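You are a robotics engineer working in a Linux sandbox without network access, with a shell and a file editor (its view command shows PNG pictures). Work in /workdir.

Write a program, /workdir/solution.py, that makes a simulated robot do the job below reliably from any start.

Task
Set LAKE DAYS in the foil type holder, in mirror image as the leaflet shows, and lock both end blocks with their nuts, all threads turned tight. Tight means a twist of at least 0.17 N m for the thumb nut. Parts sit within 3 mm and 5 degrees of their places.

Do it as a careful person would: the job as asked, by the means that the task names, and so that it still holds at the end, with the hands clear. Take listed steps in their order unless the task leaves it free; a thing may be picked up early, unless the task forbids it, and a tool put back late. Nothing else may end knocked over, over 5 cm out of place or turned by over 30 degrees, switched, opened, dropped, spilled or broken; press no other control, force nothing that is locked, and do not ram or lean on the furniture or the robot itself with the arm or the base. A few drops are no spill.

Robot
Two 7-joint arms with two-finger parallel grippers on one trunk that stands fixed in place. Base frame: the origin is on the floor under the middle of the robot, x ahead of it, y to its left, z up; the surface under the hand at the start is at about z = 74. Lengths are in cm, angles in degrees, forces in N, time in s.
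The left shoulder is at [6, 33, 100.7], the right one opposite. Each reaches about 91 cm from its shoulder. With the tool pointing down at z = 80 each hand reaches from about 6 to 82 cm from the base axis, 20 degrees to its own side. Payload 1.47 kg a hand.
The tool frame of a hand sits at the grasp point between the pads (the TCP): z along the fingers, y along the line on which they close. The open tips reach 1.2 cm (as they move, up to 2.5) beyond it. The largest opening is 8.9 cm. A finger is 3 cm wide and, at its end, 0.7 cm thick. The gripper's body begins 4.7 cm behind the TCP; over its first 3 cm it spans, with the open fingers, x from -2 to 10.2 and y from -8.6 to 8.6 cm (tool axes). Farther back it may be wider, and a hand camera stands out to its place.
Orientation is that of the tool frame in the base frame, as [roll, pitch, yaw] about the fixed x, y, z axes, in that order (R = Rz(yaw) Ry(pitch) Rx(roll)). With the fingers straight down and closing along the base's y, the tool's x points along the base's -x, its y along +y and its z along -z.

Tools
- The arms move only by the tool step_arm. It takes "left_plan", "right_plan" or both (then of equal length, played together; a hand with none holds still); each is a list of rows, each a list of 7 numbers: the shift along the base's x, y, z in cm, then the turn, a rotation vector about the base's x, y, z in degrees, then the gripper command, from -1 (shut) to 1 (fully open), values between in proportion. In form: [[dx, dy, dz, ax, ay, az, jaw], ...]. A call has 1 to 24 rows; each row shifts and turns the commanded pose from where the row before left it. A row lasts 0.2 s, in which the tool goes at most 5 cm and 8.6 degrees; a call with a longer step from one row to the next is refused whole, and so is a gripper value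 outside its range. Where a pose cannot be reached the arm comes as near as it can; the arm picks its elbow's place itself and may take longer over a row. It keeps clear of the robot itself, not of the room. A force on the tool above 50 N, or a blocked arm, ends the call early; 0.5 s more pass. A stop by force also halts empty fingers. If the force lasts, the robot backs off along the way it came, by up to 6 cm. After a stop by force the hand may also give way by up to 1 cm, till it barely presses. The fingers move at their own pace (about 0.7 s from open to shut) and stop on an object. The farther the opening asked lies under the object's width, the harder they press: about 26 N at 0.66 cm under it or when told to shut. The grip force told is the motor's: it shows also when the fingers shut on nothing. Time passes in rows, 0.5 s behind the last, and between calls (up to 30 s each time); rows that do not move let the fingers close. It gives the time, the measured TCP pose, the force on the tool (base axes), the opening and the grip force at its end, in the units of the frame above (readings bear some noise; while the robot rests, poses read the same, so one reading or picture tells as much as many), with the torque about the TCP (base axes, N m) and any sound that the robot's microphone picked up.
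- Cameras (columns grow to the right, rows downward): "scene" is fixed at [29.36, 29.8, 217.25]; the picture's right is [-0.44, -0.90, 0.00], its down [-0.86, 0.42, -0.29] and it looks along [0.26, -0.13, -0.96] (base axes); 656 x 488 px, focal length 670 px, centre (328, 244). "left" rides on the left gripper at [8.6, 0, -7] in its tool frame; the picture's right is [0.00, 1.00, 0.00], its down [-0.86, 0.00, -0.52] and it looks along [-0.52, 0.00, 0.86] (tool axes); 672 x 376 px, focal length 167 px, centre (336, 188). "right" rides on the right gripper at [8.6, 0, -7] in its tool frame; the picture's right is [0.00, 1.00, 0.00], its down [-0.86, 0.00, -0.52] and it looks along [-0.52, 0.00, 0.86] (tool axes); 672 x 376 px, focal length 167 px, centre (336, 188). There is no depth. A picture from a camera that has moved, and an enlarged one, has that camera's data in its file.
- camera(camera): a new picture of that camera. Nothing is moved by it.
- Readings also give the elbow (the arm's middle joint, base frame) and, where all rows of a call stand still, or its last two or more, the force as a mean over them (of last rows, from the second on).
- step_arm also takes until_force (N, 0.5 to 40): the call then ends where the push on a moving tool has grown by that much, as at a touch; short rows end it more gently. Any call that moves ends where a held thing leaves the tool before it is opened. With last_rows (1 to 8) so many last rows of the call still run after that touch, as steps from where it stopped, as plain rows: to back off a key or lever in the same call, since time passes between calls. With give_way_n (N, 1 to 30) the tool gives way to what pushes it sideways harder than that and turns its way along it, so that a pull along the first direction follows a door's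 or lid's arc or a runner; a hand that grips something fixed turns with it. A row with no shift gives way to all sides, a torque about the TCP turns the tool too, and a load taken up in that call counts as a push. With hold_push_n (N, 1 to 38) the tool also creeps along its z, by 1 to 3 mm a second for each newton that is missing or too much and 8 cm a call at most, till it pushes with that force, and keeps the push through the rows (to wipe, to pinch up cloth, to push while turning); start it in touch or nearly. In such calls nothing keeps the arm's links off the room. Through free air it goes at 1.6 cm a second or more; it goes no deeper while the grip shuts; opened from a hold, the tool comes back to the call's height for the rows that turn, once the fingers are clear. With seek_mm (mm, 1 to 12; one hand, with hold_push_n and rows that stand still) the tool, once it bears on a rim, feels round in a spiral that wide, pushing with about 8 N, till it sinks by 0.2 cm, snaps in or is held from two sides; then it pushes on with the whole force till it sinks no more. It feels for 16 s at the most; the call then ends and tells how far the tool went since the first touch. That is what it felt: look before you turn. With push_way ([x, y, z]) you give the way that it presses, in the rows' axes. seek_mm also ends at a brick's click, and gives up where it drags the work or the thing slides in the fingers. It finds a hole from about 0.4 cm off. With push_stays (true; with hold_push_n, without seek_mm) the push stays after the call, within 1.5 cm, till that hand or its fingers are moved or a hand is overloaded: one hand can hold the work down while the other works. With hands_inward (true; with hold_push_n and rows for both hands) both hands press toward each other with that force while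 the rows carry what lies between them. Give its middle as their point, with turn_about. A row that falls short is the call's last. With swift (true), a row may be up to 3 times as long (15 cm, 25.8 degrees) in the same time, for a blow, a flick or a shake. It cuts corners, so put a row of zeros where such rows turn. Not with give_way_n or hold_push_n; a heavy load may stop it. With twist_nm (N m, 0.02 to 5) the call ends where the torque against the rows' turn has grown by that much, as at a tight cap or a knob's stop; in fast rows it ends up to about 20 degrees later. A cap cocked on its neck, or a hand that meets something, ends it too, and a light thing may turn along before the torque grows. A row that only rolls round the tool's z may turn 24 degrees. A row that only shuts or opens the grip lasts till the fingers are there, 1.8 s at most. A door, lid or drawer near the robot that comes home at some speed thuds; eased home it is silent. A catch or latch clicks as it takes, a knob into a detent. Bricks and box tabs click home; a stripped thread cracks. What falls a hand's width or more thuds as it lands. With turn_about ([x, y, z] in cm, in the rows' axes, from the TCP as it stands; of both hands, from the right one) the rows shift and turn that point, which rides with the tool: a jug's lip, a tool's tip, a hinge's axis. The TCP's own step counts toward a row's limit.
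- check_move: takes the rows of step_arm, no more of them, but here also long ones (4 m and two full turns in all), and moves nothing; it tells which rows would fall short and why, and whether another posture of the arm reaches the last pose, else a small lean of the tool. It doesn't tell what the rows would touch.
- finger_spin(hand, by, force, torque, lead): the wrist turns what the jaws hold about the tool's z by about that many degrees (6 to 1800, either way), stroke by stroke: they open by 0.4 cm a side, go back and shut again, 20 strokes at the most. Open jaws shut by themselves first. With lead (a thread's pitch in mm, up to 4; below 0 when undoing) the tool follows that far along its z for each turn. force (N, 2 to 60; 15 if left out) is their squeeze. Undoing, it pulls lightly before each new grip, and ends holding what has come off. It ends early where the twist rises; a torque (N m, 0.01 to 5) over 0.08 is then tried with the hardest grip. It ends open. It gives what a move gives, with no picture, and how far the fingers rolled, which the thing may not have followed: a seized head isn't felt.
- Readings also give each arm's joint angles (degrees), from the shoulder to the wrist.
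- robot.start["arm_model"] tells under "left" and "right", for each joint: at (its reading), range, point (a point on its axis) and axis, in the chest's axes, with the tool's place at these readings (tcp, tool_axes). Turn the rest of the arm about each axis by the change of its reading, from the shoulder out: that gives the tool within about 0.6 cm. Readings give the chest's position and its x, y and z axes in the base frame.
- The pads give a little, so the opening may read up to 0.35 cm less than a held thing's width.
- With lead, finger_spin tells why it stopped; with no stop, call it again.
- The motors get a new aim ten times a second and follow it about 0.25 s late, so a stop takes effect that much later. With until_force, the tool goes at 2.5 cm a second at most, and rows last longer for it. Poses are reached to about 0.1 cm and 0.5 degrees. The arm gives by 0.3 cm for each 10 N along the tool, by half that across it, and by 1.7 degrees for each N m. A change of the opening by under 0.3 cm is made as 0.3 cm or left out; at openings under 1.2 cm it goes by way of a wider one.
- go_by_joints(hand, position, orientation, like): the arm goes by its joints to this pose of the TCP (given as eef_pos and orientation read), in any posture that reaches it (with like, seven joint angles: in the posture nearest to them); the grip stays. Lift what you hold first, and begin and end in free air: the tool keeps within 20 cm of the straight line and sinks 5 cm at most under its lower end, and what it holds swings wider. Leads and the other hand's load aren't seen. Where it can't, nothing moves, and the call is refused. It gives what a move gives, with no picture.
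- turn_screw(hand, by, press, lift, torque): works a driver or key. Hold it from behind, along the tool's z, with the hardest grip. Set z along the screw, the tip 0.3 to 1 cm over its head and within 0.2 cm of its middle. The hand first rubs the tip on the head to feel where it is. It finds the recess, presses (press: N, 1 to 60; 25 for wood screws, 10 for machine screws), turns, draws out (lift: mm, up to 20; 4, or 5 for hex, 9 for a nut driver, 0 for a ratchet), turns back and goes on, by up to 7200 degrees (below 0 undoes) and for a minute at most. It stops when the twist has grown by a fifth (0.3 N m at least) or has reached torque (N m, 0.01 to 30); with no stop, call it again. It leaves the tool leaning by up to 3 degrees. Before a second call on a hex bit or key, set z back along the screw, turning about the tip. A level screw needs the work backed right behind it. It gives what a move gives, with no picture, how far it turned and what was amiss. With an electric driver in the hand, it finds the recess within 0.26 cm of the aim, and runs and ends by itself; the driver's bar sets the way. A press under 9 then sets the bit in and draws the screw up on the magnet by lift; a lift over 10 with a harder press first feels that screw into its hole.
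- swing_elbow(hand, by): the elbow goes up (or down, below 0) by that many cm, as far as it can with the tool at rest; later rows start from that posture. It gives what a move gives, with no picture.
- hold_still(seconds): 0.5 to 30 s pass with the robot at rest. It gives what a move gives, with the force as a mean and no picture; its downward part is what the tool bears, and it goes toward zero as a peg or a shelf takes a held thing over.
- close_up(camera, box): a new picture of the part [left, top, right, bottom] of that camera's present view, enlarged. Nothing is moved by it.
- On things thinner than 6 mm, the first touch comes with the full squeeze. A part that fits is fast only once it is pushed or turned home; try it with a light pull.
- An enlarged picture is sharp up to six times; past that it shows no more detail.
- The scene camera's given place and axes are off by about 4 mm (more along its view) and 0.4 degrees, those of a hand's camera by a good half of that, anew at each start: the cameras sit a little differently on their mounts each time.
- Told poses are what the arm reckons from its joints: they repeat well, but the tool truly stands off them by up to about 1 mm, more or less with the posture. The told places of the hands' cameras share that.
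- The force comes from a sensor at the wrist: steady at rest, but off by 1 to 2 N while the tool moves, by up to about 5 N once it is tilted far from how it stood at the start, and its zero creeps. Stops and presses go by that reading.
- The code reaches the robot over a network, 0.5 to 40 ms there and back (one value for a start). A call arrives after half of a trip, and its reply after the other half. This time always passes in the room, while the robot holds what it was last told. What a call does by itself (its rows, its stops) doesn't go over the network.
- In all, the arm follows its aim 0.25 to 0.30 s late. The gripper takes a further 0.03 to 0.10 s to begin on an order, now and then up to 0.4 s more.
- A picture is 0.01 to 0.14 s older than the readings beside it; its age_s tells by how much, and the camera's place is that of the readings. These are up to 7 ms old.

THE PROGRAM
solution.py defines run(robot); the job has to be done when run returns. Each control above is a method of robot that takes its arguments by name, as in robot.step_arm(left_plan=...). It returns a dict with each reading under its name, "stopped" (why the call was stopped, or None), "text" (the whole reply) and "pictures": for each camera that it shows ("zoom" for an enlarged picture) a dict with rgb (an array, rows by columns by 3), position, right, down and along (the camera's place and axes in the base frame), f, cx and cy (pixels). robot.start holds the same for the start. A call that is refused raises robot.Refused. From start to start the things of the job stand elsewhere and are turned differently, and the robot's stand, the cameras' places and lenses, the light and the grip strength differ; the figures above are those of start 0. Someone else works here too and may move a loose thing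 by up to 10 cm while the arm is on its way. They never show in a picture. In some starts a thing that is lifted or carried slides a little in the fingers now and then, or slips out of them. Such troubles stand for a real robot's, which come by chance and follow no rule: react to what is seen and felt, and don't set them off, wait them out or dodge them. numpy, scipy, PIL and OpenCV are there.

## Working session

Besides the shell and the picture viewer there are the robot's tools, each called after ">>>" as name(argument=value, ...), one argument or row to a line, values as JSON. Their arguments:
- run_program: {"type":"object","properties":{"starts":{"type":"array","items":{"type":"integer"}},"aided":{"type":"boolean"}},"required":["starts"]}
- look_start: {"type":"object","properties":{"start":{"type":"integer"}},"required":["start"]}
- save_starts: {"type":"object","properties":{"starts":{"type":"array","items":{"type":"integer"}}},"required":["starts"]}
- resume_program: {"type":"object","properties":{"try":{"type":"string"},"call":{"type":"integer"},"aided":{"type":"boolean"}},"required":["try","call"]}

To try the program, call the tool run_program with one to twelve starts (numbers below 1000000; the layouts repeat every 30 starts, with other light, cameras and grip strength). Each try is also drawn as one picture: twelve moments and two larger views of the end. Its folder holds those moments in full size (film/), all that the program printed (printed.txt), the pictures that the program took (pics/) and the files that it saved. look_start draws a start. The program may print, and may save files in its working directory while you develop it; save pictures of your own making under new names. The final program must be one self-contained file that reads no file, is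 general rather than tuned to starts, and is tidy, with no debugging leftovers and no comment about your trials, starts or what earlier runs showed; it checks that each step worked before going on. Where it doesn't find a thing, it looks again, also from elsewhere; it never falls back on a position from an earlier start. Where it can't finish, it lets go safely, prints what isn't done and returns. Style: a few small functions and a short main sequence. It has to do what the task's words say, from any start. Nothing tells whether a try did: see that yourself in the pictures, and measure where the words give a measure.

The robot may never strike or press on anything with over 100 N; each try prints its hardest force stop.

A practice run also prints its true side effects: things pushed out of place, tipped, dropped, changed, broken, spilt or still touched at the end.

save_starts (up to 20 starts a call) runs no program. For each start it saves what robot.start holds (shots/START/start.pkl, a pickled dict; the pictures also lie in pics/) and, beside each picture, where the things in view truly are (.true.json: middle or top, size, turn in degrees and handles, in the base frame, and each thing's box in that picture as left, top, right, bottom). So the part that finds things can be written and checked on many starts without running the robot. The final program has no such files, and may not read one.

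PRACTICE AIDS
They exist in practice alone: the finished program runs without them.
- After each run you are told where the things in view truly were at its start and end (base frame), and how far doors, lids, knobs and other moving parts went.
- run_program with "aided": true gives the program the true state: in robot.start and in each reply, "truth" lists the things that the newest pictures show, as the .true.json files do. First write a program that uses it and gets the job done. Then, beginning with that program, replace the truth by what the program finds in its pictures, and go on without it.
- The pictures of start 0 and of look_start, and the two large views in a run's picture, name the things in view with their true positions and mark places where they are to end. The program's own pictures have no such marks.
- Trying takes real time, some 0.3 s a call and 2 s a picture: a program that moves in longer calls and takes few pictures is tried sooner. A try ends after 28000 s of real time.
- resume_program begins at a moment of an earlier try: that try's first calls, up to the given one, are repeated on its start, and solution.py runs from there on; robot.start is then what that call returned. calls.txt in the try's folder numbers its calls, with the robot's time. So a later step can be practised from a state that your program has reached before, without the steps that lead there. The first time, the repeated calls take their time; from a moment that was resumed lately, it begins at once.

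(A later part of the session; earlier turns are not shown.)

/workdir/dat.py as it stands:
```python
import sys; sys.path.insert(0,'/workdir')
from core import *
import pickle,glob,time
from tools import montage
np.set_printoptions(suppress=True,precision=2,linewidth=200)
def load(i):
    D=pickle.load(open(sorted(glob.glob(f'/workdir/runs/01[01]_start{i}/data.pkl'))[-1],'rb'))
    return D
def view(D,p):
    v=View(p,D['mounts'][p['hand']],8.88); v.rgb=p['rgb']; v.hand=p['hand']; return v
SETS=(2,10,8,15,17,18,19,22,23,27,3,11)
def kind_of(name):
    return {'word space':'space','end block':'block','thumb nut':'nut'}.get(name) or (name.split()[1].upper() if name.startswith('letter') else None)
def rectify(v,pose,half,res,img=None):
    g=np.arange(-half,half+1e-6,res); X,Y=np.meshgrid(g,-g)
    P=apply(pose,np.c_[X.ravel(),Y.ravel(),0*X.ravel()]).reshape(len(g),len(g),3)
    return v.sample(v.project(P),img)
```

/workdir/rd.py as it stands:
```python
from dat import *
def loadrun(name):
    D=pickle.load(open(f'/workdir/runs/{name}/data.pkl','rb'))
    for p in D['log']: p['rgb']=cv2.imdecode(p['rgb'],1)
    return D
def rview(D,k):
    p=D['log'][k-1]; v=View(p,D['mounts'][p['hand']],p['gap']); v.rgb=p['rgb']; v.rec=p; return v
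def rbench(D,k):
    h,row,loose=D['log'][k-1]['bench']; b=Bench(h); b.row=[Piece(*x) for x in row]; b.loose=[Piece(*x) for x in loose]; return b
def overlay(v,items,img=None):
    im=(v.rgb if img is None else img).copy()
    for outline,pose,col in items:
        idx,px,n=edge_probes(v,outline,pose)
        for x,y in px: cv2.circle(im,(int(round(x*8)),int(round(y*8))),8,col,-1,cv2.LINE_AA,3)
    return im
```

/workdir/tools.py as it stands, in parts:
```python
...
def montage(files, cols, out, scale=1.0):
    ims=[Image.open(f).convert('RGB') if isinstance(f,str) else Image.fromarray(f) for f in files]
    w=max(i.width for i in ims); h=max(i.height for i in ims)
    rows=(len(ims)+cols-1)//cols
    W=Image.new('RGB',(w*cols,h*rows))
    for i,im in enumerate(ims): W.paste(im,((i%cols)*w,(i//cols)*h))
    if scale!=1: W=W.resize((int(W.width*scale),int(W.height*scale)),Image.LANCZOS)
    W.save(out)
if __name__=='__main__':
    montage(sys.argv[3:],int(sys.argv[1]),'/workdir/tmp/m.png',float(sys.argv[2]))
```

>>> run_program(
  starts=[5,2,3,7,8,10,11,15,17,18,22,0],
)

```text
start 5: the program ran to its end; ended at 972 s after 389 calls; force stops 0; side effects: none; picture: runs/014_start5/film.png
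truly, at the start (base frame, cm): letter l type middle [56.3, 27.2, 76.8], turned 61.0 degrees; letter a type middle [74.7, -31.6, 76.4], turned -75.0 degrees; letter k type middle [50.6, 32.7, 76.4], turned 68.0 degrees; letter e type middle [50.6, -16.4, 76.4], turned -123.0 degrees; word space middle [58.8, -26.8, 76.6], turned -21.0 degrees; letter d type middle [51.9, 1.0, 76.4], turned 43.0 degrees; letter a type middle [45.9, 6.2, 75.2], turned 128.0 degrees; letter y type middle [59.9, -45.7, 76.4], turned -107.0 degrees; letter s type middle [47.2, -35.9, 75.2], turned 135.0 degrees; end block middle [72.5, -38.4, 76.5], turned -90.0 degrees; end block middle [72.5, 27.6, 76.5], turned -90.0 degrees; thumb nut middle [54.4, -45.3, 75.8], turned -21.0 degrees; thumb nut middle [77.3, -1.0, 75.8], turned 83.0 degrees; type holder middle [65.2, -6.5, 77.0], turned -90.0 degrees; letter r type middle [55.8, -39.8, 76.8], turned -90.0 degrees; letter n type middle [55.8, 21.0, 76.8], turned -90.0 degrees
truly, at the end (base frame, cm): letter l type middle [60.0, -14.6, 78.0], turned -90.0 degrees; letter a type middle [60.0, -12.7, 78.0], turned -90.0 degrees; letter k type middle [60.0, -10.4, 78.0], turned -90.0 degrees; letter e type middle [59.9, -8.5, 78.0], turned -90.0 degrees; word space middle [60.0, -7.0, 77.8], turned 90.0 degrees; letter d type middle [60.0, -5.3, 78.0], turned -90.0 degrees; letter a type middle [60.0, -3.1, 78.0], turned -90.0 degrees; letter y type middle [59.9, -0.8, 78.0], turned -90.0 degrees; letter s type middle [60.0, 1.3, 78.0], turned -90.0 degrees; end block middle [60.0, -17.9, 77.3], turned -90.0 degrees; end block middle [59.9, 4.9, 77.3], turned 91.0 degrees; thumb nut middle [60.0, -18.9, 78.4], turned -101.0 degrees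; thumb nut middle [59.9, 6.0, 78.4], turned 157.0 degrees; letter r type middle [55.8, -39.8, 76.8], turned -90.0 degrees; letter n type middle [55.8, 21.0, 76.8], turned -90.0 degrees
Trying again: a piece in the holder is out of its place.
531s a piece in the holder is out of its place
set 13 sim 972 real 1821 pics 145

start 2: the program ran to its end; ended at 1162 s after 502 calls; force stops 0; side effects: none; picture: runs/014_start2/film.png
truly, at the start (base frame, cm): letter l type middle [76.9, 29.9, 76.4], turned -52.0 degrees; letter a type middle [47.1, -21.0, 75.6], turned 69.0 degrees; letter k type middle [49.7, 25.7, 76.4], turned -175.0 degrees; letter e type middle [68.4, -27.2, 76.4], turned -61.0 degrees; word space middle [52.1, -12.1, 76.2], turned -58.0 degrees; letter d type middle [63.2, 23.3, 76.8], turned 158.0 degrees; letter a type middle [67.7, 39.5, 75.1], turned -93.0 degrees; letter y type middle [77.9, -38.1, 76.4], turned 142.0 degrees; letter s type middle [53.9, -19.7, 76.4], turned -84.0 degrees; end block middle [72.5, -38.4, 76.5], turned -90.0 degrees; end block middle [72.5, 27.6, 76.5], turned -90.0 degrees; thumb nut middle [48.2, -32.5, 75.3], turned -91.0 degrees; thumb nut middle [49.4, 17.6, 75.8], turned 141.0 degrees; letter n type middle [55.8, 21.0, 76.8], turned -90.0 degrees; type holder middle [65.2, -6.5, 77.0], turned -90.0 degrees; letter r type middle [55.8, -39.8, 76.8], turned -90.0 degrees
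truly, at the end (base frame, cm): letter l type middle [60.0, -14.6, 78.0], turned -90.0 degrees; letter a type middle [60.0, -12.6, 78.0], turned -90.0 degrees; letter k type middle [60.0, -10.4, 78.0], turned -90.0 degrees; letter e type middle [60.0, -8.5, 78.0], turned -90.0 degrees; word space middle [60.0, -7.1, 77.8], turned -90.0 degrees; letter d type middle [60.0, -5.4, 78.0], turned -90.0 degrees; letter a type middle [60.0, -3.1, 78.0], turned -90.0 degrees; letter y type middle [60.0, -0.8, 78.0], turned -90.0 degrees; letter s type middle [60.0, 1.3, 78.0], turned -90.0 degrees; end block middle [60.0, -17.9, 77.3], turned -90.0 degrees; end block middle [60.0, 4.9, 77.3], turned 90.0 degrees; thumb nut middle [60.0, -18.9, 78.4], turned 164.0 degrees; thumb nut middle [60.0, 6.0, 78.4], turned -142.0 degrees; letter r type middle [55.8, -39.8, 76.8], turned -90.0 degrees; letter n type middle [55.8, 21.0, 76.8], turned -90.0 degrees
Trying again: the type A is not where it was.
Trying again: a piece in the holder is out of its place.
516s the type A is not where it was; 628s a piece in the holder is out of its place
set 13 sim 1162 real 2263 pics 200

start 3: the program ran to its end; ended at 152 s after 143 calls; force stops 0; side effects: none; picture: runs/014_start3/film.png
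truly, at the start (base frame, cm): letter l type middle [78.0, 29.1, 76.4], turned -30.0 degrees; letter a type middle [46.5, -35.1, 75.1], turned 47.0 degrees; letter k type middle [72.9, 39.7, 75.2], turned -179.0 degrees; letter e type middle [49.5, -16.1, 76.4], turned 88.0 degrees; word space middle [60.9, -31.0, 76.6], turned -17.0 degrees; letter d type middle [50.9, 4.0, 76.4], turned -115.0 degrees; letter a type middle [57.8, 32.6, 76.4], turned 0.0 degrees; letter y type middle [55.0, -46.5, 76.4], turned -114.0 degrees; letter s type middle [68.2, -27.2, 76.4], turned -37.0 degrees; end block middle [72.5, -38.4, 76.5], turned -90.0 degrees; end block middle [72.5, 27.6, 76.5], turned -90.0 degrees; thumb nut middle [63.2, -48.9, 75.8], turned 21.0 degrees; thumb nut middle [47.8, 16.5, 74.6], turned 16.0 degrees; letter n type middle [55.8, 21.0, 76.8], turned -90.0 degrees; letter f type middle [62.2, 15.2, 76.8], turned -90.0 degrees; type holder middle [65.2, -6.5, 77.0], turned -90.0 degrees
truly, at the end (base frame, cm): letter l type middle [78.0, 29.1, 76.4], turned -30.0 degrees; letter a type middle [46.5, -35.1, 75.1], turned 47.0 degrees; letter k type middle [72.9, 39.7, 75.2], turned -179.0 degrees; letter e type middle [49.5, -16.1, 76.4], turned 88.0 degrees; word space middle [60.9, -31.0, 76.6], turned -17.0 degrees; letter d type middle [50.9, 4.0, 76.4], turned -115.0 degrees; letter a type middle [57.8, 32.6, 76.4], turned 0.0 degrees; letter y type middle [55.0, -46.5, 76.4], turned -114.0 degrees; letter s type middle [68.2, -27.2, 76.4], turned -37.0 degrees; end block middle [72.5, -38.4, 76.5], turned -90.0 degrees; end block middle [72.5, 27.6, 76.5], turned -90.0 degrees; thumb nut middle [63.2, -48.9, 75.8], turned 21.0 degrees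; thumb nut middle [47.8, 16.5, 74.6], turned 16.0 degrees; letter r type middle [55.8, -39.8, 76.8], turned -90.0 degrees; blue job board middle [75.5, -6.5, 75.0], turned -90.0 degrees; type holder middle [65.2, -6.5, 77.0], turned -90.0 degrees
Traceback (most recent call last):
  File "solution.py", line 1721, in run
    bench = _S['bench'] = get_bearings(spy, arms)
                          ~~~~~~~~~~~~^^^^^^^^^^^
  File "solution.py", line 1205, in get_bearings
    raise Trouble('the holder is not to be seen')
<run_path>.Trouble: the holder is not to be seen

lution.py", line 784, in park
    arrived = arm.travel(bench, frame(TOOL_DOWN[:3, :3], place))
  File "solution.py", line 395, in travel
    relief = np.maximum(bench.relief(margin=1.0), STUD_TOP + 0.3)
                        ^^^^^^^^^^^^
AttributeError: 'NoneType' object has no attribute 'relief'


set None sim 152 real 274 pics 84

start 7: the program ran to its end; ended at 1026 s after 395 calls; force stops 0; side effects: none; picture: runs/014_start7/film.png
truly, at the start (base frame, cm): letter l type middle [56.9, 33.8, 74.8], turned -118.0 degrees; letter a type middle [46.5, -17.5, 75.2], turned 85.0 degrees; letter k type middle [61.4, 15.9, 76.8], turned -50.0 degrees; letter e type middle [69.9, -37.7, 76.4], turned 11.0 degrees; word space middle [49.7, -38.3, 76.2], turned 164.0 degrees; letter d type middle [69.5, 6.0, 76.4], turned -98.0 degrees; letter a type middle [75.9, 9.8, 76.4], turned 120.0 degrees; letter y type middle [60.0, -36.6, 76.8], turned -169.0 degrees; letter s type middle [76.8, -31.7, 76.4], turned -60.0 degrees; end block middle [72.5, -43.4, 76.5], turned -90.0 degrees; end block middle [72.5, 22.6, 76.5], turned -90.0 degrees; thumb nut middle [40.6, -21.8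, 74.6], turned -114.0 degrees; thumb nut middle [67.3, 30.1, 75.8], turned -5.0 degrees; letter n type middle [55.8, 16.0, 76.8], turned -90.0 degrees; letter f type middle [62.2, 10.2, 76.8], turned -90.0 degrees; type holder middle [65.2, -11.5, 77.0], turned -90.0 degrees
truly, at the end (base frame, cm): letter l type middle [60.0, -19.6, 78.0], turned -90.0 degrees; letter a type middle [60.0, -8.1, 78.0], turned -90.0 degrees; letter k type middle [60.0, -15.4, 78.0], turned -90.0 degrees; letter e type middle [60.0, -13.5, 78.0], turned -90.0 degrees; word space middle [60.0, -12.0, 77.8], turned -90.0 degrees; letter d type middle [60.0, -10.3, 78.0], turned -90.0 degrees; letter a type middle [60.0, -17.6, 78.0], turned -90.0 degrees; letter y type middle [60.0, -5.8, 78.0], turned -90.0 degrees; letter s type middle [60.0, -3.7, 78.0], turned -90.0 degrees; end block middle [60.0, -22.9, 77.3], turned -90.0 degrees; end block middle [60.0, -0.1, 77.3], turned 90.0 degrees; thumb nut middle [60.0, -23.9, 78.4], turned -132.0 degrees; thumb nut middle [60.0, 1.0, 78.4], turned -37.0 degrees; letter r type middle [55.8, -44.8, 76.8], turned -90.0 degrees

set 13 sim 1026 real 1930 pics 135

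start 8: the program ran to its end; ended at 945 s after 381 calls; force stops 0; side effects: none; picture: runs/014_start8/film.png
truly, at the start (base frame, cm): letter l type middle [63.6, 38.7, 76.4], turned -120.0 degrees; letter a type middle [47.5, -26.9, 75.8], turned 128.0 degrees; letter k type middle [68.2, 23.7, 76.4], turned 59.0 degrees; letter e type middle [64.6, -25.2, 76.8], turned 143.0 degrees; word space middle [51.9, -4.7, 76.2], turned -165.0 degrees; letter d type middle [50.7, 37.2, 76.4], turned -144.0 degrees; letter a type middle [49.3, 26.9, 76.4], turned -81.0 degrees; letter y type middle [67.9, -42.5, 76.4], turned -31.0 degrees; letter s type middle [75.1, -41.1, 76.4], turned -176.0 degrees; end block middle [72.5, -33.4, 76.5], turned -90.0 degrees; end block middle [72.5, 32.6, 76.5], turned -90.0 degrees; thumb nut middle [48.2, -15.7, 75.3], turned 32.0 degrees; thumb nut middle [72.2, 39.9, 75.8], turned 70.0 degrees; letter n type middle [55.8, 26.0, 76.8], turned -90.0 degrees; letter f type middle [62.2, 20.2, 76.8], turned -90.0 degrees; type holder middle [65.2, -1.5, 77.0], turned -90.0 degrees
truly, at the end (base frame, cm): letter l type middle [60.0, -9.5, 78.0], turned -90.0 degrees; letter a type middle [60.0, -7.6, 78.0], turned -90.0 degrees; letter k type middle [60.0, -5.5, 78.0], turned -90.0 degrees; letter e type middle [60.0, -3.6, 78.0], turned -90.0 degrees; word space middle [60.0, -2.1, 77.8], turned 90.0 degrees; letter d type middle [60.0, -0.4, 78.0], turned -90.0 degrees; letter a type middle [60.0, 1.8, 78.0], turned -90.0 degrees; letter y type middle [60.0, 4.1, 78.0], turned -90.0 degrees; letter s type middle [60.0, 6.2, 78.0], turned -90.0 degrees; end block middle [60.0, -12.9, 77.3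], turned -90.0 degrees; end block middle [60.0, 9.8, 77.3], turned 90.0 degrees; thumb nut middle [60.0, -13.9, 78.4], turned 80.0 degrees; thumb nut middle [60.0, 11.0, 78.4], turned 55.0 degrees; letter r type middle [55.8, -34.8, 76.8], turned -90.0 degrees; letter n type middle [55.8, 26.0, 76.8], turned -90.0 degrees
Trying again: a piece in the holder is out of its place.
537s a piece in the holder is out of its place
set 13 sim 945 real 1900 pics 145

start 10: the program ran to its end; ended at 1001 s after 420 calls; force stops 0; side effects: none; picture: runs/014_start10/film.png
truly, at the start (base frame, cm): letter l type middle [52.9, 10.5, 76.4], turned 173.0 degrees; letter a type middle [46.6, -13.0, 75.1], turned 169.0 degrees; letter k type middle [68.8, 41.0, 76.4], turned 97.0 degrees; letter e type middle [66.4, -44.1, 76.4], turned -158.0 degrees; word space middle [53.4, -14.1, 76.2], turned -29.0 degrees; letter d type middle [71.8, 22.0, 76.4], turned 115.0 degrees; letter a type middle [56.2, 39.7, 76.4], turned -48.0 degrees; letter y type middle [50.2, -18.2, 76.4], turned -98.0 degrees; letter s type middle [60.5, -41.4, 76.4], turned 76.0 degrees; end block middle [72.5, -33.4, 76.5], turned -90.0 degrees; end block middle [72.5, 32.6, 76.5], turned -90.0 degrees; thumb nut middle [50.4, -2.4, 75.8], turned 66.0 degrees; thumb nut middle [47.2, 14.5, 75.1], turned -90.0 degrees; letter n type middle [55.8, 26.0, 76.8], turned -90.0 degrees; letter r type middle [55.8, -34.8, 76.8], turned -90.0 degrees; letter f type middle [62.2, 20.2, 76.8], turned -90.0 degrees
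truly, at the end (base frame, cm): letter l type middle [60.0, -9.5, 78.0], turned -90.0 degrees; letter a type middle [60.0, -7.5, 78.0], turned -90.0 degrees; letter k type middle [60.0, -5.3, 78.0], turned -90.0 degrees; letter e type middle [60.0, -3.4, 78.0], turned -90.0 degrees; word space middle [60.0, -2.0, 77.8], turned -90.0 degrees; letter d type middle [60.0, -0.3, 78.0], turned -90.0 degrees; letter a type middle [60.0, 1.9, 78.0], turned -90.0 degrees; letter y type middle [60.0, 4.2, 78.0], turned -90.0 degrees; letter s type middle [60.0, 6.4, 78.0], turned -90.0 degrees; end block middle [60.0, -12.8, 77.3], turned -90.0 degrees; end block middle [60.0, 9.9, 77.3], turned 90.0 degrees; thumb nut middle [60.0, -13.9, 78.4], turned 35.0 degrees; thumb nut middle [60.0, 11.0, 78.4], turned -30.0 degrees; letter r type middle [55.8, -34.8, 76.8], turned -90.0 degrees; letter n type middle [55.8, 26.0, 76.8], turned -90.0 degrees
Trying again: a piece in the holder is out of its place.
581s a piece in the holder is out of its place
set 13 sim 1002 real 1918 pics 157

start 11: the program ran to its end; ended at 944 s after 413 calls; force stops 0; side effects: none; picture: runs/014_start11/film.png
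truly, at the start (base frame, cm): letter l type middle [51.8, 28.1, 75.2], turned -87.0 degrees; letter a type middle [51.4, 10.8, 75.1], turned -7.0 degrees; letter k type middle [58.3, 38.3, 76.4], turned 103.0 degrees; letter e type middle [64.7, -42.8, 76.4], turned -24.0 degrees; word space middle [75.2, -22.3, 76.2], turned 104.0 degrees; letter d type middle [71.2, 44.1, 75.1], turned 174.0 degrees; letter a type middle [58.5, 20.7, 76.8], turned -180.0 degrees; letter y type middle [68.3, -31.0, 76.8], turned 20.0 degrees; letter s type middle [69.2, -36.1, 76.8], turned 66.0 degrees; end block middle [77.5, -33.4, 76.5], turned -90.0 degrees; end block middle [77.5, 32.6, 76.5], turned -90.0 degrees; thumb nut middle [54.5, -5.7, 75.8], turned 172.0 degrees; thumb nut middle [73.2, 30.9, 75.8], turned -6.0 degrees; letter n type middle [60.8, 26.0, 76.8], turned -90.0 degrees; letter f type middle [67.2, 20.2, 76.8], turned -90.0 degrees; type holder middle [70.2, -1.5, 77.0], turned -90.0 degrees
truly, at the end (base frame, cm): letter l type middle [65.0, -9.6, 78.0], turned -90.0 degrees; letter a type middle [65.0, -7.6, 78.0], turned -90.0 degrees; letter k type middle [58.3, 38.3, 76.4], turned 103.0 degrees; letter e type middle [64.7, -42.8, 76.4], turned -24.0 degrees; word space middle [75.2, -22.3, 76.2], turned 104.0 degrees; letter d type middle [71.2, 44.1, 75.1], turned 174.0 degrees; letter a type middle [58.5, 20.7, 76.8], turned -180.0 degrees; letter y type middle [68.3, -31.0, 76.8], turned 20.0 degrees; letter s type middle [69.2, -36.1, 76.8], turned 66.0 degrees; end block middle [65.0, -12.9, 77.3], turned -90.0 degrees; end block middle [77.5, 32.6, 76.5], turned -90.0 degrees; thumb nut middle [65.0, -13.9, 78.4], turned 141.0 degrees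; thumb nut middle [73.2, 30.9, 75.8], turned -6.0 degrees; letter r type middle [60.8, -34.8, 76.8], turned -90.0 degrees; letter n type middle [60.8, 26.0, 76.8], turned -90.0 degrees
Trying again: an end block is not where it was.
Trying again: the right hand was stopped on its way: stopped in row 5 (right hand): the held thing left the tool; the commanded pose is now the measured one.
Trying again: something lies where the type A was to be put down.
Trying again: a piece in the holder is out of its place.
230s an end block is not where it was; 597s the right hand was stopped on its way: stopped in row 5 (right hand): the held thing left the tool; the commanded pose is now the measured one; 724s something lies where the type A was to be put down; 897s a piece in the holder is out of its place
set 2 sim 944 real 1740 pics 183

start 15: the program ran to its end; ended at 929 s after 374 calls; force stops 0; side effects: none; picture: runs/014_start15/film.png
truly, at the start (base frame, cm): letter l type middle [75.1, 8.0, 76.4], turned 82.0 degrees; letter a type middle [75.4, -49.2, 76.4], turned -54.0 degrees; letter k type middle [64.6, 27.4, 76.4], turned 176.0 degrees; letter e type middle [49.5, -28.3, 76.4], turned 62.0 degrees; word space middle [69.0, -29.5, 76.2], turned -107.0 degrees; letter d type middle [52.2, 1.4, 76.4], turned -133.0 degrees; letter a type middle [52.5, 28.0, 76.4], turned -68.0 degrees; letter y type middle [53.7, -50.3, 76.7], turned 1.0 degrees; letter s type middle [68.1, -49.3, 76.4], turned 61.0 degrees; end block middle [72.5, -43.4, 76.5], turned -90.0 degrees; end block middle [72.5, 22.6, 76.5], turned -90.0 degrees; thumb nut middle [77.5, -42.5, 75.8], turned -4.0 degrees; thumb nut middle [76.5, 15.4, 75.8], turned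 40.0 degrees; letter r type middle [55.8, -44.8, 76.8], turned -90.0 degrees; type holder middle [65.2, -11.5, 77.0], turned -90.0 degrees; blue job board middle [75.5, -11.5, 75.0], turned -90.0 degrees
truly, at the end (base frame, cm): letter l type middle [60.0, -19.6, 78.0], turned -90.0 degrees; letter a type middle [60.0, -17.6, 78.0], turned -90.0 degrees; letter k type middle [60.0, -15.4, 78.0], turned -90.0 degrees; letter e type middle [60.0, -13.5, 78.0], turned -90.0 degrees; word space middle [60.0, -12.0, 77.8], turned -90.0 degrees; letter d type middle [60.0, -10.3, 78.0], turned -90.0 degrees; letter a type middle [60.0, -8.1, 78.0], turned -90.0 degrees; letter y type middle [60.0, -5.8, 78.0], turned -90.0 degrees; letter s type middle [60.0, -3.7, 78.0], turned -90.0 degrees; end block middle [60.0, -22.9, 77.3], turned -90.0 degrees; end block middle [60.0, -0.1, 77.3], turned 90.0 degrees; thumb nut middle [60.0, -23.9, 78.4], turned -1.0 degrees; thumb nut middle [60.0, 1.0, 78.4], turned 8.0 degrees; letter r type middle [55.8, -44.8, 76.8], turned -90.0 degrees
Trying again: the type L is not where it was.
348s the type L is not where it was
set 13 sim 929 real 1779 pics 140

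start 17: the program ran to its end; ended at 1360 s after 547 calls; force stops 0; side effects: none; picture: runs/014_start17/film.png
truly, at the start (base frame, cm): letter l type middle [77.2, 34.5, 76.4], turned 104.0 degrees; letter a type middle [55.5, -8.8, 76.4], turned -68.0 degrees; letter k type middle [63.0, 28.0, 76.8], turned -52.0 degrees; letter e type middle [83.1, -41.9, 76.4], turned 57.0 degrees; word space middle [52.4, -31.0, 74.6], turned 4.0 degrees; letter d type middle [57.4, 5.2, 76.4], turned -29.0 degrees; letter a type middle [59.1, 34.9, 76.4], turned 125.0 degrees; letter y type middle [73.4, -45.7, 76.4], turned 177.0 degrees; letter s type middle [50.5, -16.7, 75.2], turned -95.0 degrees; end block middle [77.5, -38.4, 76.5], turned -90.0 degrees; end block middle [77.5, 27.6, 76.5], turned -90.0 degrees; thumb nut middle [80.3, -24.0, 75.8], turned -105.0 degrees; thumb nut middle [54.2, 23.8, 75.8], turned 48.0 degrees; letter n type middle [60.8, 21.0, 76.8], turned -90.0 degrees; type holder middle [70.2, -6.5, 77.0], turned -90.0 degrees; letter f type middle [67.2, 15.2, 76.8], turned -90.0 degrees
truly, at the end (base frame, cm): letter l type middle [65.0, -14.6, 78.0], turned -90.0 degrees; letter a type middle [65.0, -12.6, 78.0], turned -90.0 degrees; letter k type middle [65.0, -10.5, 78.0], turned -90.0 degrees; letter e type middle [65.0, -8.6, 78.0], turned -90.0 degrees; word space middle [45.7, -7.3, 74.6], turned 14.0 degrees; letter d type middle [57.4, 5.2, 76.4], turned -29.0 degrees; letter a type middle [59.1, 34.9, 76.4], turned 125.0 degrees; letter y type middle [73.4, -45.7, 76.4], turned 177.0 degrees; letter s type middle [50.5, -16.7, 75.2], turned -95.0 degrees; end block middle [65.0, -17.9,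 77.3], turned -90.0 degrees; end block middle [77.5, 27.6, 76.5], turned -90.0 degrees; thumb nut middle [65.0, -18.9, 78.4], turned -167.0 degrees; thumb nut middle [54.2, 23.8, 75.8], turned 48.0 degrees; letter r type middle [60.8, -39.8, 76.8], turned -90.0 degrees
truly, parts that move: pick-up locker 13 door turns from 0 (shut) to 100 (open) degrees: 0 at the start, 0 to 0 on the way, 0 at the end
Trying again: the type E is not in the fingers as it should be.
Trying again: the type E is not to be seen.
Trying again: the type E is not to be seen.
Trying again: the left hand was stopped on its way: stopped in row 11 (left hand): the held thing left the tool; the commanded pose is now the measured one.
549s the type E is not in the fingers as it should be; 864s the type E is not to be seen; 1042s the type E is not to be seen; 1292s the left hand was stopped on its way: stopped in row 11 (left hand): the held thing left the tool; the commanded pose is now the measured one
set 6 sim 1360 real 2386 pics 237

start 18: the program ran to its end; ended at 1245 s after 453 calls; force stops 0; side effects: none; picture: runs/014_start18/film.png
truly, at the start (base frame, cm): letter l type middle [66.5, 43.8, 76.4], turned 37.0 degrees; letter a type middle [72.0, -14.2, 76.4], turned 97.0 degrees; letter k type middle [47.1, 29.7, 75.2], turned 27.0 degrees; letter e type middle [46.4, -29.7, 75.2], turned 110.0 degrees; word space middle [49.8, -9.1, 76.2], turned 77.0 degrees; letter d type middle [75.2, 29.4, 76.4], turned -61.0 degrees; letter a type middle [46.3, 34.8, 75.1], turned 91.0 degrees; letter y type middle [60.6, -31.8, 76.8], turned -120.0 degrees; letter s type middle [49.4, -0.5, 76.4], turned 121.0 degrees; end block middle [72.5, -28.4, 76.5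], turned -90.0 degrees; end block middle [72.5, 37.6, 76.5], turned -90.0 degrees; thumb nut middle [67.7, -24.6, 75.8], turned 149.0 degrees; thumb nut middle [59.5, 47.5, 75.2], turned 166.0 degrees; letter n type middle [55.8, 31.0, 76.8], turned -90.0 degrees; letter f type middle [62.2, 25.2, 76.8], turned -90.0 degrees; type holder middle [65.1, 3.5, 77.0], turned -90.0 degrees
truly, at the end (base frame, cm): letter l type middle [60.0, -4.6, 78.0], turned -90.0 degrees; letter a type middle [60.0, -2.6, 78.0], turned -90.0 degrees; letter k type middle [59.9, -0.4, 78.0], turned -90.0 degrees; letter e type middle [60.0, 1.5, 78.0], turned -90.0 degrees; word space middle [60.0, 2.9, 77.8], turned 90.0 degrees; letter d type middle [60.0, 4.6, 78.0], turned -90.0 degrees; letter a type middle [59.9, 6.8, 78.0], turned -90.0 degrees; letter y type middle [60.0, 9.1, 78.0], turned -90.0 degrees; letter s type middle [60.0, 11.3, 78.0], turned -90.0 degrees; end block middle [60.0, -7.9, 77.3], turned -89.0 degrees; end block middle [60.0, 14.9, 77.3], turned 90.0 degrees; thumb nut middle [60.0, -8.9, 78.4], turned 162.0 degrees; thumb nut middle [60.0, 16.0, 78.4], turned -50.0 degrees; letter n type middle [55.8, 31.0, 76.8], turned -90.0 degrees; letter r type middle [55.8, -29.8, 76.8], turned -90.0 degrees; letter f type middle [62.2, 25.2, 76.8], turned -90.0 degrees

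set 13 sim 1245 real 2364 pics 155

start 22: the program ran to its end; ended at 1118 s after 310 calls; force stops 0; side effects: none; picture: runs/014_start22/film.png
truly, at the start (base frame, cm): letter l type middle [55.5, 7.7, 76.8], turned -4.0 degrees; letter a type middle [46.5, -41.0, 75.2], turned -1.0 degrees; letter k type middle [47.3, 22.2, 75.7], turned -64.0 degrees; letter e type middle [49.9, -45.0, 76.4], turned -114.0 degrees; word space middle [73.4, -30.2, 76.2], turned 171.0 degrees; letter d type middle [77.7, 10.4, 76.4], turned 122.0 degrees; letter a type middle [53.7, 31.3, 76.4], turned 137.0 degrees; letter y type middle [71.7, -35.8, 76.4], turned 117.0 degrees; letter s type middle [60.8, -53.6, 76.4], turned -164.0 degrees; end block middle [72.5, -43.4, 76.5], turned -90.0 degrees; end block middle [72.5, 22.6, 76.5], turned -90.0 degrees; thumb nut middle [71.7, -52.7, 75.8], turned -16.0 degrees; thumb nut middle [49.2, 1.3, 75.8], turned 152.0 degrees; letter n type middle [55.8, 16.0, 76.8], turned -90.0 degrees; letter f type middle [62.2, 10.2, 76.8], turned -90.0 degrees; type holder middle [65.2, -11.5, 77.0], turned -90.0 degrees
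truly, at the end (base frame, cm): letter l type middle [55.5, 7.7, 76.8], turned -4.0 degrees; letter a type middle [46.5, -41.0, 75.2], turned -1.0 degrees; letter k type middle [47.3, 22.2, 75.7], turned -64.0 degrees; letter e type middle [49.9, -45.0, 76.4], turned -114.0 degrees; word space middle [73.4, -30.2, 76.2], turned 171.0 degrees; letter d type middle [77.7, 10.4, 76.4], turned 122.0 degrees; letter a type middle [53.7, 31.3, 76.4], turned 137.0 degrees; letter y type middle [71.7, -35.8, 76.4], turned 117.0 degrees; letter s type middle [60.8, -53.6, 76.4], turned -164.0 degrees; end block middle [60.0, -22.9, 77.3], turned -91.0 degrees; end block middle [72.5, 22.6, 76.5], turned -90.0 degrees; thumb nut middle [60.0, -24.0, 78.4], turned -110.0 degrees; thumb nut middle [49.2, 1.3, 75.8], turned 152.0 degrees; letter r type middle [55.8, -44.8, 76.8], turned -90.0 degrees
Trying again: the thumb nut is not on its stud.
Trying again: the thumb nut is not tight on its end block.
Trying again: the thumb nut is not tight on its end block.
Trying again: the thumb nut is not tight on its end block.
248s the thumb nut is not on its stud; 544s the thumb nut is not tight on its end block; 806s the thumb nut is not tight on its end block; 1070s the thumb nut is not tight on its end block
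set 1 sim 1118 real 2265 pics 148

start 0: the program ran to its end; ended at 1342 s after 582 calls; force stops 0; side effects: none; picture: runs/014_start0/film.png
truly, at the start (base frame, cm): letter l type middle [72.5, 53.7, 74.8], turned 59.0 degrees; letter a type middle [52.2, -18.0, 75.2], turned -114.0 degrees; letter k type middle [62.5, 43.9, 76.8], turned -56.0 degrees; letter e type middle [65.1, -34.3, 76.4], turned 23.0 degrees; word space middle [50.8, -9.8, 75.0], turned -69.0 degrees; letter d type middle [82.0, 19.1, 76.4], turned -165.0 degrees; letter a type middle [73.2, 27.2, 76.4], turned 84.0 degrees; letter y type middle [58.4, 2.3, 76.4], turned -118.0 degrees; letter s type middle [69.1, -14.9, 76.8], turned 152.0 degrees; end block middle [77.5, -23.4, 76.5], turned -90.0 degrees; end block middle [77.5, 42.6, 76.5], turned -90.0 degrees; thumb nut middle [58.5, -7.2, 75.8], turned -168.0 degrees; thumb nut middle [82.2, 49.7, 75.8], turned -95.0 degrees; letter n type middle [60.8, 36.0, 76.8], turned -90.0 degrees; letter r type middle [60.8, -24.8, 76.8], turned -90.0 degrees; letter f type middle [67.2, 30.2, 76.8], turned -90.0 degrees
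truly, at the end (base frame, cm): letter l type middle [65.0, 0.4, 78.0], turned -90.0 degrees; letter a type middle [65.0, 2.3, 78.0], turned -90.0 degrees; letter k type middle [65.0, 4.5, 78.0], turned -90.0 degrees; letter e type middle [65.0, 6.4, 78.0], turned -90.0 degrees; word space middle [65.0, 7.9, 77.8], turned -90.0 degrees; letter d type middle [65.0, 9.6, 78.0], turned -90.0 degrees; letter a type middle [65.0, 11.8, 78.0], turned -90.0 degrees; letter y type middle [65.0, 14.1, 78.0], turned -90.0 degrees; letter s type middle [65.0, 16.2, 78.0], turned -90.0 degrees; end block middle [65.0, -2.9, 77.3], turned -89.0 degrees; end block middle [65.0, 19.9, 77.3], turned 90.0 degrees; thumb nut middle [65.0, -4.0, 78.4], turned 120.0 degrees; thumb nut middle [65.0, 20.9, 78.4], turned -101.0 degrees; letter n type middle [60.8, 36.0, 76.8], turned -90.0 degrees; letter r type middle [60.8, -24.8, 76.8], turned -90.0 degrees
Trying again: a piece in the holder is out of its place.
Trying again: the type E does not go down into its place.
569s a piece in the holder is out of its place; 734s the type E does not go down into its place
set 13 sim 1342 real 2624 pics 215
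```

```bash
cd /workdir; for s in 5 2 8 10 0 11; do echo "== $s"; grep -B9 "TROUBLE a piece in the holder" runs/014_start$s/log.txt | cut -c1-175 | grep -v "grip\|grasp"; done
```

```text
== 5
[519s c211 p80]   hold D [-0.22 -0.06  0.16] -0.15 far 0.26 aside 0.09 0.74 0.69 2.41
[519s c212 p81]   holder [ 0.07 -0.04] 0.18 0.46
[523s c214 p81]   lower [-0.02 -0.04  0.04] [ 0.3 -0.2 -0.1] 2.41 True
[523s c215 p82]   hold D [ 0.08 -0.   -0.01] 2.0 far -0.06 aside 0.05 0.69 0.72 2.41
[523s c216 p83]   holder [-0.03 -0.13] 0.02 0.46
[523s c216 p83]   slide [-0.08  0.08  0.  ] 0.08
[524s c217 p83]   slid [ 0.2  0.1 -0.2] False
[531s c221 p84] row block:+0.01(0.90) nut:-0.05(0.72) L:+0.02(0.99) A:+0.06(0.99) K:-0.10(0.99) E:-0.10(0.97) space:-0.08(0.84) D:-0.21(0.99)
[531s c221 p84] TROUBLE a piece in the holder is out of its place
== 2
[615s c266 p115]   hold K [-0.02 -0.    0.05] -0.62 far 0.05 aside 0.02 0.7 0.8 2.39
[615s c267 p116]   holder [-0.11  0.03] 0.07 0.4
[620s c269 p116]   lower [ 0.02  0.04 -0.05] [-0.2 -0.4  0.8] 2.39 True
[620s c270 p117]   hold K [-0.05  0.01  0.05] -0.35 far 0.07 aside 0.01 0.69 0.92 2.39
[620s c271 p118]   holder [-0.2   0.02] 0.32 0.54
[620s c271 p118]   slide [-0.21  0.01 -0.05] 0.25
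[622s c272 p118]   slid [0.6 0.4 0.5] False
[628s c276 p119] row block:-0.02(0.90) nut:-0.05(0.72) L:+0.01(1.00) A:-0.01(0.99) K:-0.23(0.99)
[628s c276 p119] TROUBLE a piece in the holder is out of its place
== 8
[524s c211 p80]   hold D [ 0.03 -0.02  0.02] -0.41 far -0.0 aside 0.04 0.72 0.68 2.41
[524s c212 p81]   holder [ 0.09 -0.12] 0.07 0.72
[528s c214 p81]   lower [ 0.01 -0.14 -0.  ] [-0.4 -0.2  0.7] 2.41 True
[528s c215 p82]   hold D [-0.05  0.01  0.03] -0.54 far 0.05 aside 0.02 0.66 0.63 2.41
[528s c216 p83]   holder [-0.17 -0.1 ] 0.13 0.73
[528s c216 p83]   slide [0.16 0.02 0.01] -0.17
[530s c217 p83]   slid [ 0.  -0.5  0.3] False
[537s c221 p84] row block:-0.01(0.90) nut:-0.03(0.75) L:-0.03(1.00) A:+0.03(0.99) K:-0.01(1.00) E:-0.02(0.99) space:-0.17(0.90) D:-0.15(0.39)
[537s c221 p84] TROUBLE a piece in the holder is out of its place
== 10
[569s c242 p92]   hold D [-0.01 -0.03  0.02] -0.89 far 0.02 aside 0.03 0.71 0.67 2.4
[569s c243 p93]   holder [ 0.03 -0.15] 0.05 0.62
[573s c245 p93]   lower [ 0.01 -0.05  0.03] [-0.2 -0.3 -0.5] 2.4 True
[573s c246 p94]   hold D [-0.04 -0.03  0.09] -0.82 far 0.1 aside 0.04 0.66 0.63 2.4
[573s c247 p95]   holder [-0.03 -0.18] 0.09 0.68
[573s c247 p95]   slide [-0.17  0.    0.  ] 0.16
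[574s c248 p95]   slid [-0.1  0.  -0.4] False
[581s c252 p96] row block:-0.11(0.89) nut:-0.03(0.75) L:-0.08(0.98) A:-0.01(0.99) K:-0.08(1.00) E:-0.08(0.98) space:-0.05(0.84) D:-0.28(0.99)
[581s c252 p96] TROUBLE a piece in the holder is out of its place
== 0
[556s c199 p75]   lower [0.03 0.05 0.57] [-0.7 -0.8  0.2] 2.4 True
[558s c201 p76]   hold L [ 0.11  0.01 -0.11] 0.25 far -0.15 aside 0.01 0.72 0.71 2.4
[558s c202 p77]   holder [-0.05  0.02] 0.06 0.6
[562s c204 p77]   lower [-0.02  0.06  0.03] [-0.7 -0.9  1.4] 2.4 True
[562s c205 p78]   hold L [ 0.05 -0.01 -0.08] -0.99 far -0.09 aside 0.01 0.74 0.91 2.4
[562s c206 p79]   holder [0.02 0.05] -0.17 0.5
[562s c206 p79]   slide [-0.38 -0.02  0.04] 0.34
[564s c207 p79]   slid [-0.8 -0.1  1.3] False
[569s c211 p80] row block:-0.06(0.85) nut:-0.14(0.70) L:-0.30(0.97)
[569s c211 p80] TROUBLE a piece in the holder is out of its place
== 11
[883s c364 p157]   lower [0.03 0.09 0.61] [-0.3  0.2 -0.9] 2.4 True
[884s c366 p158]   hold A [-0.02  0.01 -0.02] 0.01 far 0.0 aside 0.03 0.72 0.66 2.4
[884s c367 p159]   holder [0.   0.05] 0.14 0.58
[890s c369 p159]   lower [-0.04  0.    0.06] [0.  0.2 0.1] 2.4 True
[890s c370 p160]   hold A [-0.07  0.    0.06] -0.43 far 0.09 aside 0.01 0.7 0.85 2.4
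[890s c371 p161]   holder [0.26 0.05] -0.02 0.71
[890s c371 p161]   slide [-0.51 -0.02  0.07] 0.44
[892s c372 p161]   slid [ 0.5  0.6 -0.6] False
[897s c376 p162] row block:-0.03(0.88) nut:-0.26(0.67) L:-0.19(0.96) A:-0.12(0.97)
[897s c376 p162] TROUBLE a piece in the holder is out of its place
```

```bash
cd /workdir && grep -v "inspect\|STATE" runs/014_start22/log.txt | cut -c1-150 | sed -n 2,50p
```

```text
[174s c76 p38] STOCK D:0.68 A:0.73 S:0.72 Y:0.70 A:0.61 R:0.74 E:0.73 L:0.62 F:0.61 N:0.73 block:0.71 block:0.73 K:0.72 nut:0.80 space:0.82 nut:0.84 {
[174s c76 p38] MOVE block right True [31.83 12.55 -0.28] 0.0 0.0 167.3
[185s c79 p39]   again block [ 0.01 -0.01  0.  ] 0.07 0.8 0.0
[188s c80 p39]   grasp [ 0.01 -0.01 -0.03] [ 0.2  0.1 -0.6] False
[189s c81 p39]   grip 2.4 2.4 [ 0.  -0.1  0. ]
[193s c84 p40]   hold block [-0.09 -0.08  0.1 ] 0.0 far 0.14 aside 0.08 0.77 0.0 2.4
[193s c85 p41]   holder [-0.04 -0.05] 0.1 0.67
[198s c87 p41]   lower [ 0.   -0.    0.03] [ 0.3  0.2 -0.6] 2.4 True
[204s c91 p42] row block:+0.01(0.71)
[204s c91 p42] MOVE nut right True [41.13 11.77 -0.95] 0.0 0.0 203.8
[208s c93 p43]   again nut [-0.02  0.01  0.  ] 0.03 0.76 0.0
[211s c94 p43]   grasp [ 0.02  0.01 -0.1 ] [ 0.2  0.3 -0.6] False
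[213s c95 p43]   grip 2.4 2.4 [ 0.1 -0.2 -0.6]
[217s c98 p44]   hold nut [ 0.02 -0.02 -0.04] -0.34 far -0.04 aside 0.02 0.71 0.0 2.4
[217s c99 p45]   holder [-0.05 -0.05] 0.19 0.71
[220s c101 p45]   lower [0.07 0.03 0.33] [-0.4 -0.3 -0.3] 2.4 True
[238s c102 p45]   seek [ 0.22 -0.02 -0.99] [ 7.4 10.1  5.6] None
[248s c108 p47]   nut [12.09  0.41  1.38] 0.34
[248s c108 p47] TROUBLE the thumb nut is not on its stud
[253s c112 p48] row block:+0.01(0.73)
[300s c149 p70] MOVE nut right True [15.41 -0.03 -0.95] 7.5 7.5 300.5
[306s c151 p71]   again nut [ 0.   -0.01  0.  ] 0.01 0.8 0.0
[309s c152 p71]   grasp [ 0.04 -0.05  0.01] [ 0.1 -0.5 -0.6] False
[310s c153 p71]   grip 2.4 2.4 [ 0.2 -0.3 -0.5]
[315s c156 p72]   hold nut [-0.05  0.   -0.05] -0.12 far -0.01 aside 0.07 0.7 0.0 2.4
[315s c157 p73]   holder [-0.02 -0.04] 0.22 0.7
[320s c159 p73]   lower [ 0.    0.05 -0.59] [ 0.  -0.6  1.2] 2.4 False
[329s c165 p75]   nut [12.39 -0.03  1.68] 0.67
[332s c166 p75]   lower [0.07 0.02 0.02] [ 0.2 -0.3 -0.4] 3.2 False
[396s c167 p75]   spin None [-0.03  0.03 -0.57] [ 0.  -0.5 -0.4] 3.55
[464s c168 p75]   spin None [ 0.04  0.   -0.51] [-0.1  0.1 -0.6] 3.55
[534s c169 p75]   spin None [-0.01 -0.01 -0.38] [-0.3  0.3 -0.7] 3.6
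[544s c174 p77]   nut [12.49 -0.01  1.7 ] 0.67
[544s c174 p77] TROUBLE the thumb nut is not tight on its end block
[549s c178 p78] row block:-0.01(0.58)
[594s c214 p100]   nut [12.48 -0.01  1.69] 0.69
[598s c215 p100]   lower [ 0.04 -0.02  0.02] [-0.2  0.4 -0.3] 3.16 False
[660s c216 p100]   spin None [0.02 0.04 0.02] [-0.2 -0.1 -0.5] 3.55
[727s c217 p100]   spin None [-0.    0.03  0.07] [-0.1  0.5 -0.3] 3.6
[797s c218 p100]   spin None [-0.04 -0.02  0.2 ] [-0.7  0.2 -0.4] 3.52
[806s c223 p102]   nut [12.48 -0.01  1.66] 0.68
[806s c223 p102] TROUBLE the thumb nut is not tight on its end block
[811s c227 p103] row block:-0.02(0.56)
[860s c264 p125]   nut [12.49 -0.02  1.67] 0.69
[863s c265 p125]   lower [ 0.04 -0.09  0.07] [-0.3  0.4 -0.3] 3.2 False
[923s c266 p125]   spin None [ 0.16  0.02 -0.08] [-0.8  0.6 -0.4] 3.6
[992s c267 p125]   spin None [ 0.06  0.03 -0.07] [-0.9  0.6 -0.1] 3.52
[1061s c268 p125]   spin None [0.03 0.   0.01] [-0.6  0.2 -0.3] 3.52
[1070s c273 p127]   nut [12.48 -0.01  1.66] 0.68
```

```bash
cd /workdir && cat > tmp/calls.py <<'EOF'
import pickle,sys,re
D=pickle.load(open(f'/workdir/runs/{sys.argv[1]}/data.pkl','rb'))
want=[int(a) for a in sys.argv[2:]]
for n,name,r,kw in D['calls']:
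    if n in want:
        t=r['text']; t='\n'.join(l for l in t.split('\n') if not re.match(r'(left|right)_(joint|elbow)|chest',l))
        print('#',n,name,{k:v for k,v in kw.items() if 'plan' not in k}); print(t[:900].replace('\n',' | '))
EOF
python3 tmp/calls.py 014_start22 101 102 103 159 167; cat > tmp/pics.py <<'EOF'
import sys; sys.path.insert(0,'/workdir')
from rd import *
D=loadrun(sys.argv[1]); ims=[]
for k in sys.argv[4:]:
    im=rview(D,int(k)).rgb.copy(); cv2.putText(im,k,(5,25),0,0.8,(255,255,0),2); ims.append(im)
montage(ims,int(sys.argv[2]),'/workdir/tmp/m.png',float(sys.argv[3]))
EOF
python3 tmp/pics.py 014_start22 2 1 44 45 46 47 72 75
```

```text
# 101 step_arm {'until_force': 4.0}
clock: 220.3 | left_eef_pos: [34.04, 50.07, 100.66] | left_orientation: [180.0, 0.0, -0.1] | left_ft_force: [0.1, -0.2, 0.1] | left_torque: [0.03, 0.0, 0.0] | left_finger_gap: 8.87 | left_finger_force: 0.1 | right_eef_pos: [60.0, -23.87, 81.65] | right_orientation: [180.0, -0.3, 15.2] | right_ft_force: [-0.4, -0.3, -0.3] | right_torque: [0.03, 0.0, -0.01] | right_finger_gap: 2.4 | right_finger_force: 17.0 | right joints allow a turn about the tool's z of: [220.0, -210.0] | stopped in row 7 (right hand): the force on the tool changed by as much as was asked; the commanded pose now lies on the row's line, as far along as the tool got
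# 102 step_arm {'hold_push_n': 8, 'seek_mm': 4, 'push_way': [0, 0, -1]}
clock: 237.9 | left_eef_pos: [34.04, 50.1, 100.64] | left_orientation: [179.9, 0.0, -0.1] | left_ft_force: [0.0, -0.2, 0.0] | left_mean force: [0.07, -0.21, -0.03] | left_torque: [0.03, 0.0, 0.0] | left_finger_gap: 8.87 | left_finger_force: 0.0 | right_eef_pos: [60.15, -23.92, 80.33] | right_orientation: [-179.6, -1.6, 11.5] | right_ft_force: [7.4, 10.1, 5.6] | right_mean force: [-0.67, 0.41, 6.45] | right_torque: [0.16, -0.05, -0.03] | right_finger_gap: 2.28 | right_finger_force: 15.3 | right joints allow a turn about the tool's z of: [210.0, -210.0] | the right tool went since the first touch: [0.15, -0.02, -0.93]
# 103 step_arm {}
clock: 239.4 | left_eef_pos: [34.04, 50.07, 100.66] | left_orientation: [180.0, 0.0, -0.1] | left_ft_force: [0.2, -0.2, 0.0] | left_mean force: [0.18, -0.18, -0.06] | left_torque: [0.03, 0.03, 0.0] | left_finger_gap: 8.87 | left_finger_force: 0.1 | right_eef_pos: [60.13, -23.94, 80.29] | right_orientation: [-179.7, -1.5, 11.5] | right_ft_force: [-0.1, -0.4, -0.1] | right_mean force: [0.03, 0.11, -0.07] | right_torque: [0.06, 0.0, 0.0] | right_finger_gap: 3.08 | right_finger_force: 0.0 | right joints allow a turn about the tool's z of: [210.0, -210.0]
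# 159 step_arm {'until_force': 4.0}
clock: 319.7 | left_eef_pos: [33.98, 50.01, 100.73] | left_orientation: [180.0, -0.1, 0.2] | left_ft_force: [0.3, 0.0, -0.2] | left_torque: [0.0, 0.04, 0.0] | left_finger_gap: 8.87 | left_finger_force: 0.0 | right_eef_pos: [59.49, -23.98, 81.05] | right_orientation: [179.7, 7.1, 15.0] | right_ft_force: [0.0, -0.6, 1.2] | right_torque: [0.08, 0.08, -0.02] | right_finger_gap: 2.4 | right_finger_force: 16.7 | right joints allow a turn about the tool's z of: [210.0, -200.0]
# 167 finger_spin {'hand': 'right', 'by': 1440, 'lead': 1.0, 'torque': 0.25}
clock: 395.8 | left_eef_pos: [33.98, 50.01, 100.73] | left_orientation: [180.0, -0.1, 0.2] | left_ft_force: [0.3, 0.1, -0.2] | left_mean force: [0.25, 0.07, -0.06] | left_torque: [-0.02, 0.04, 0.0] | left_finger_gap: 8.87 | left_finger_force: 0.1 | right_eef_pos: [59.91, -23.9, 80.7] | right_orientation: [179.9, 0.3, 179.7] | right_ft_force: [0.0, -0.5, -0.4] | right_mean force: [0.1, -0.26, -0.31] | right_torque: [0.07, 0.0, -0.02] | right_finger_gap: 3.55 | right_finger_force: 0.0 | fingers rolled: 1090.0 | strokes: 7
```

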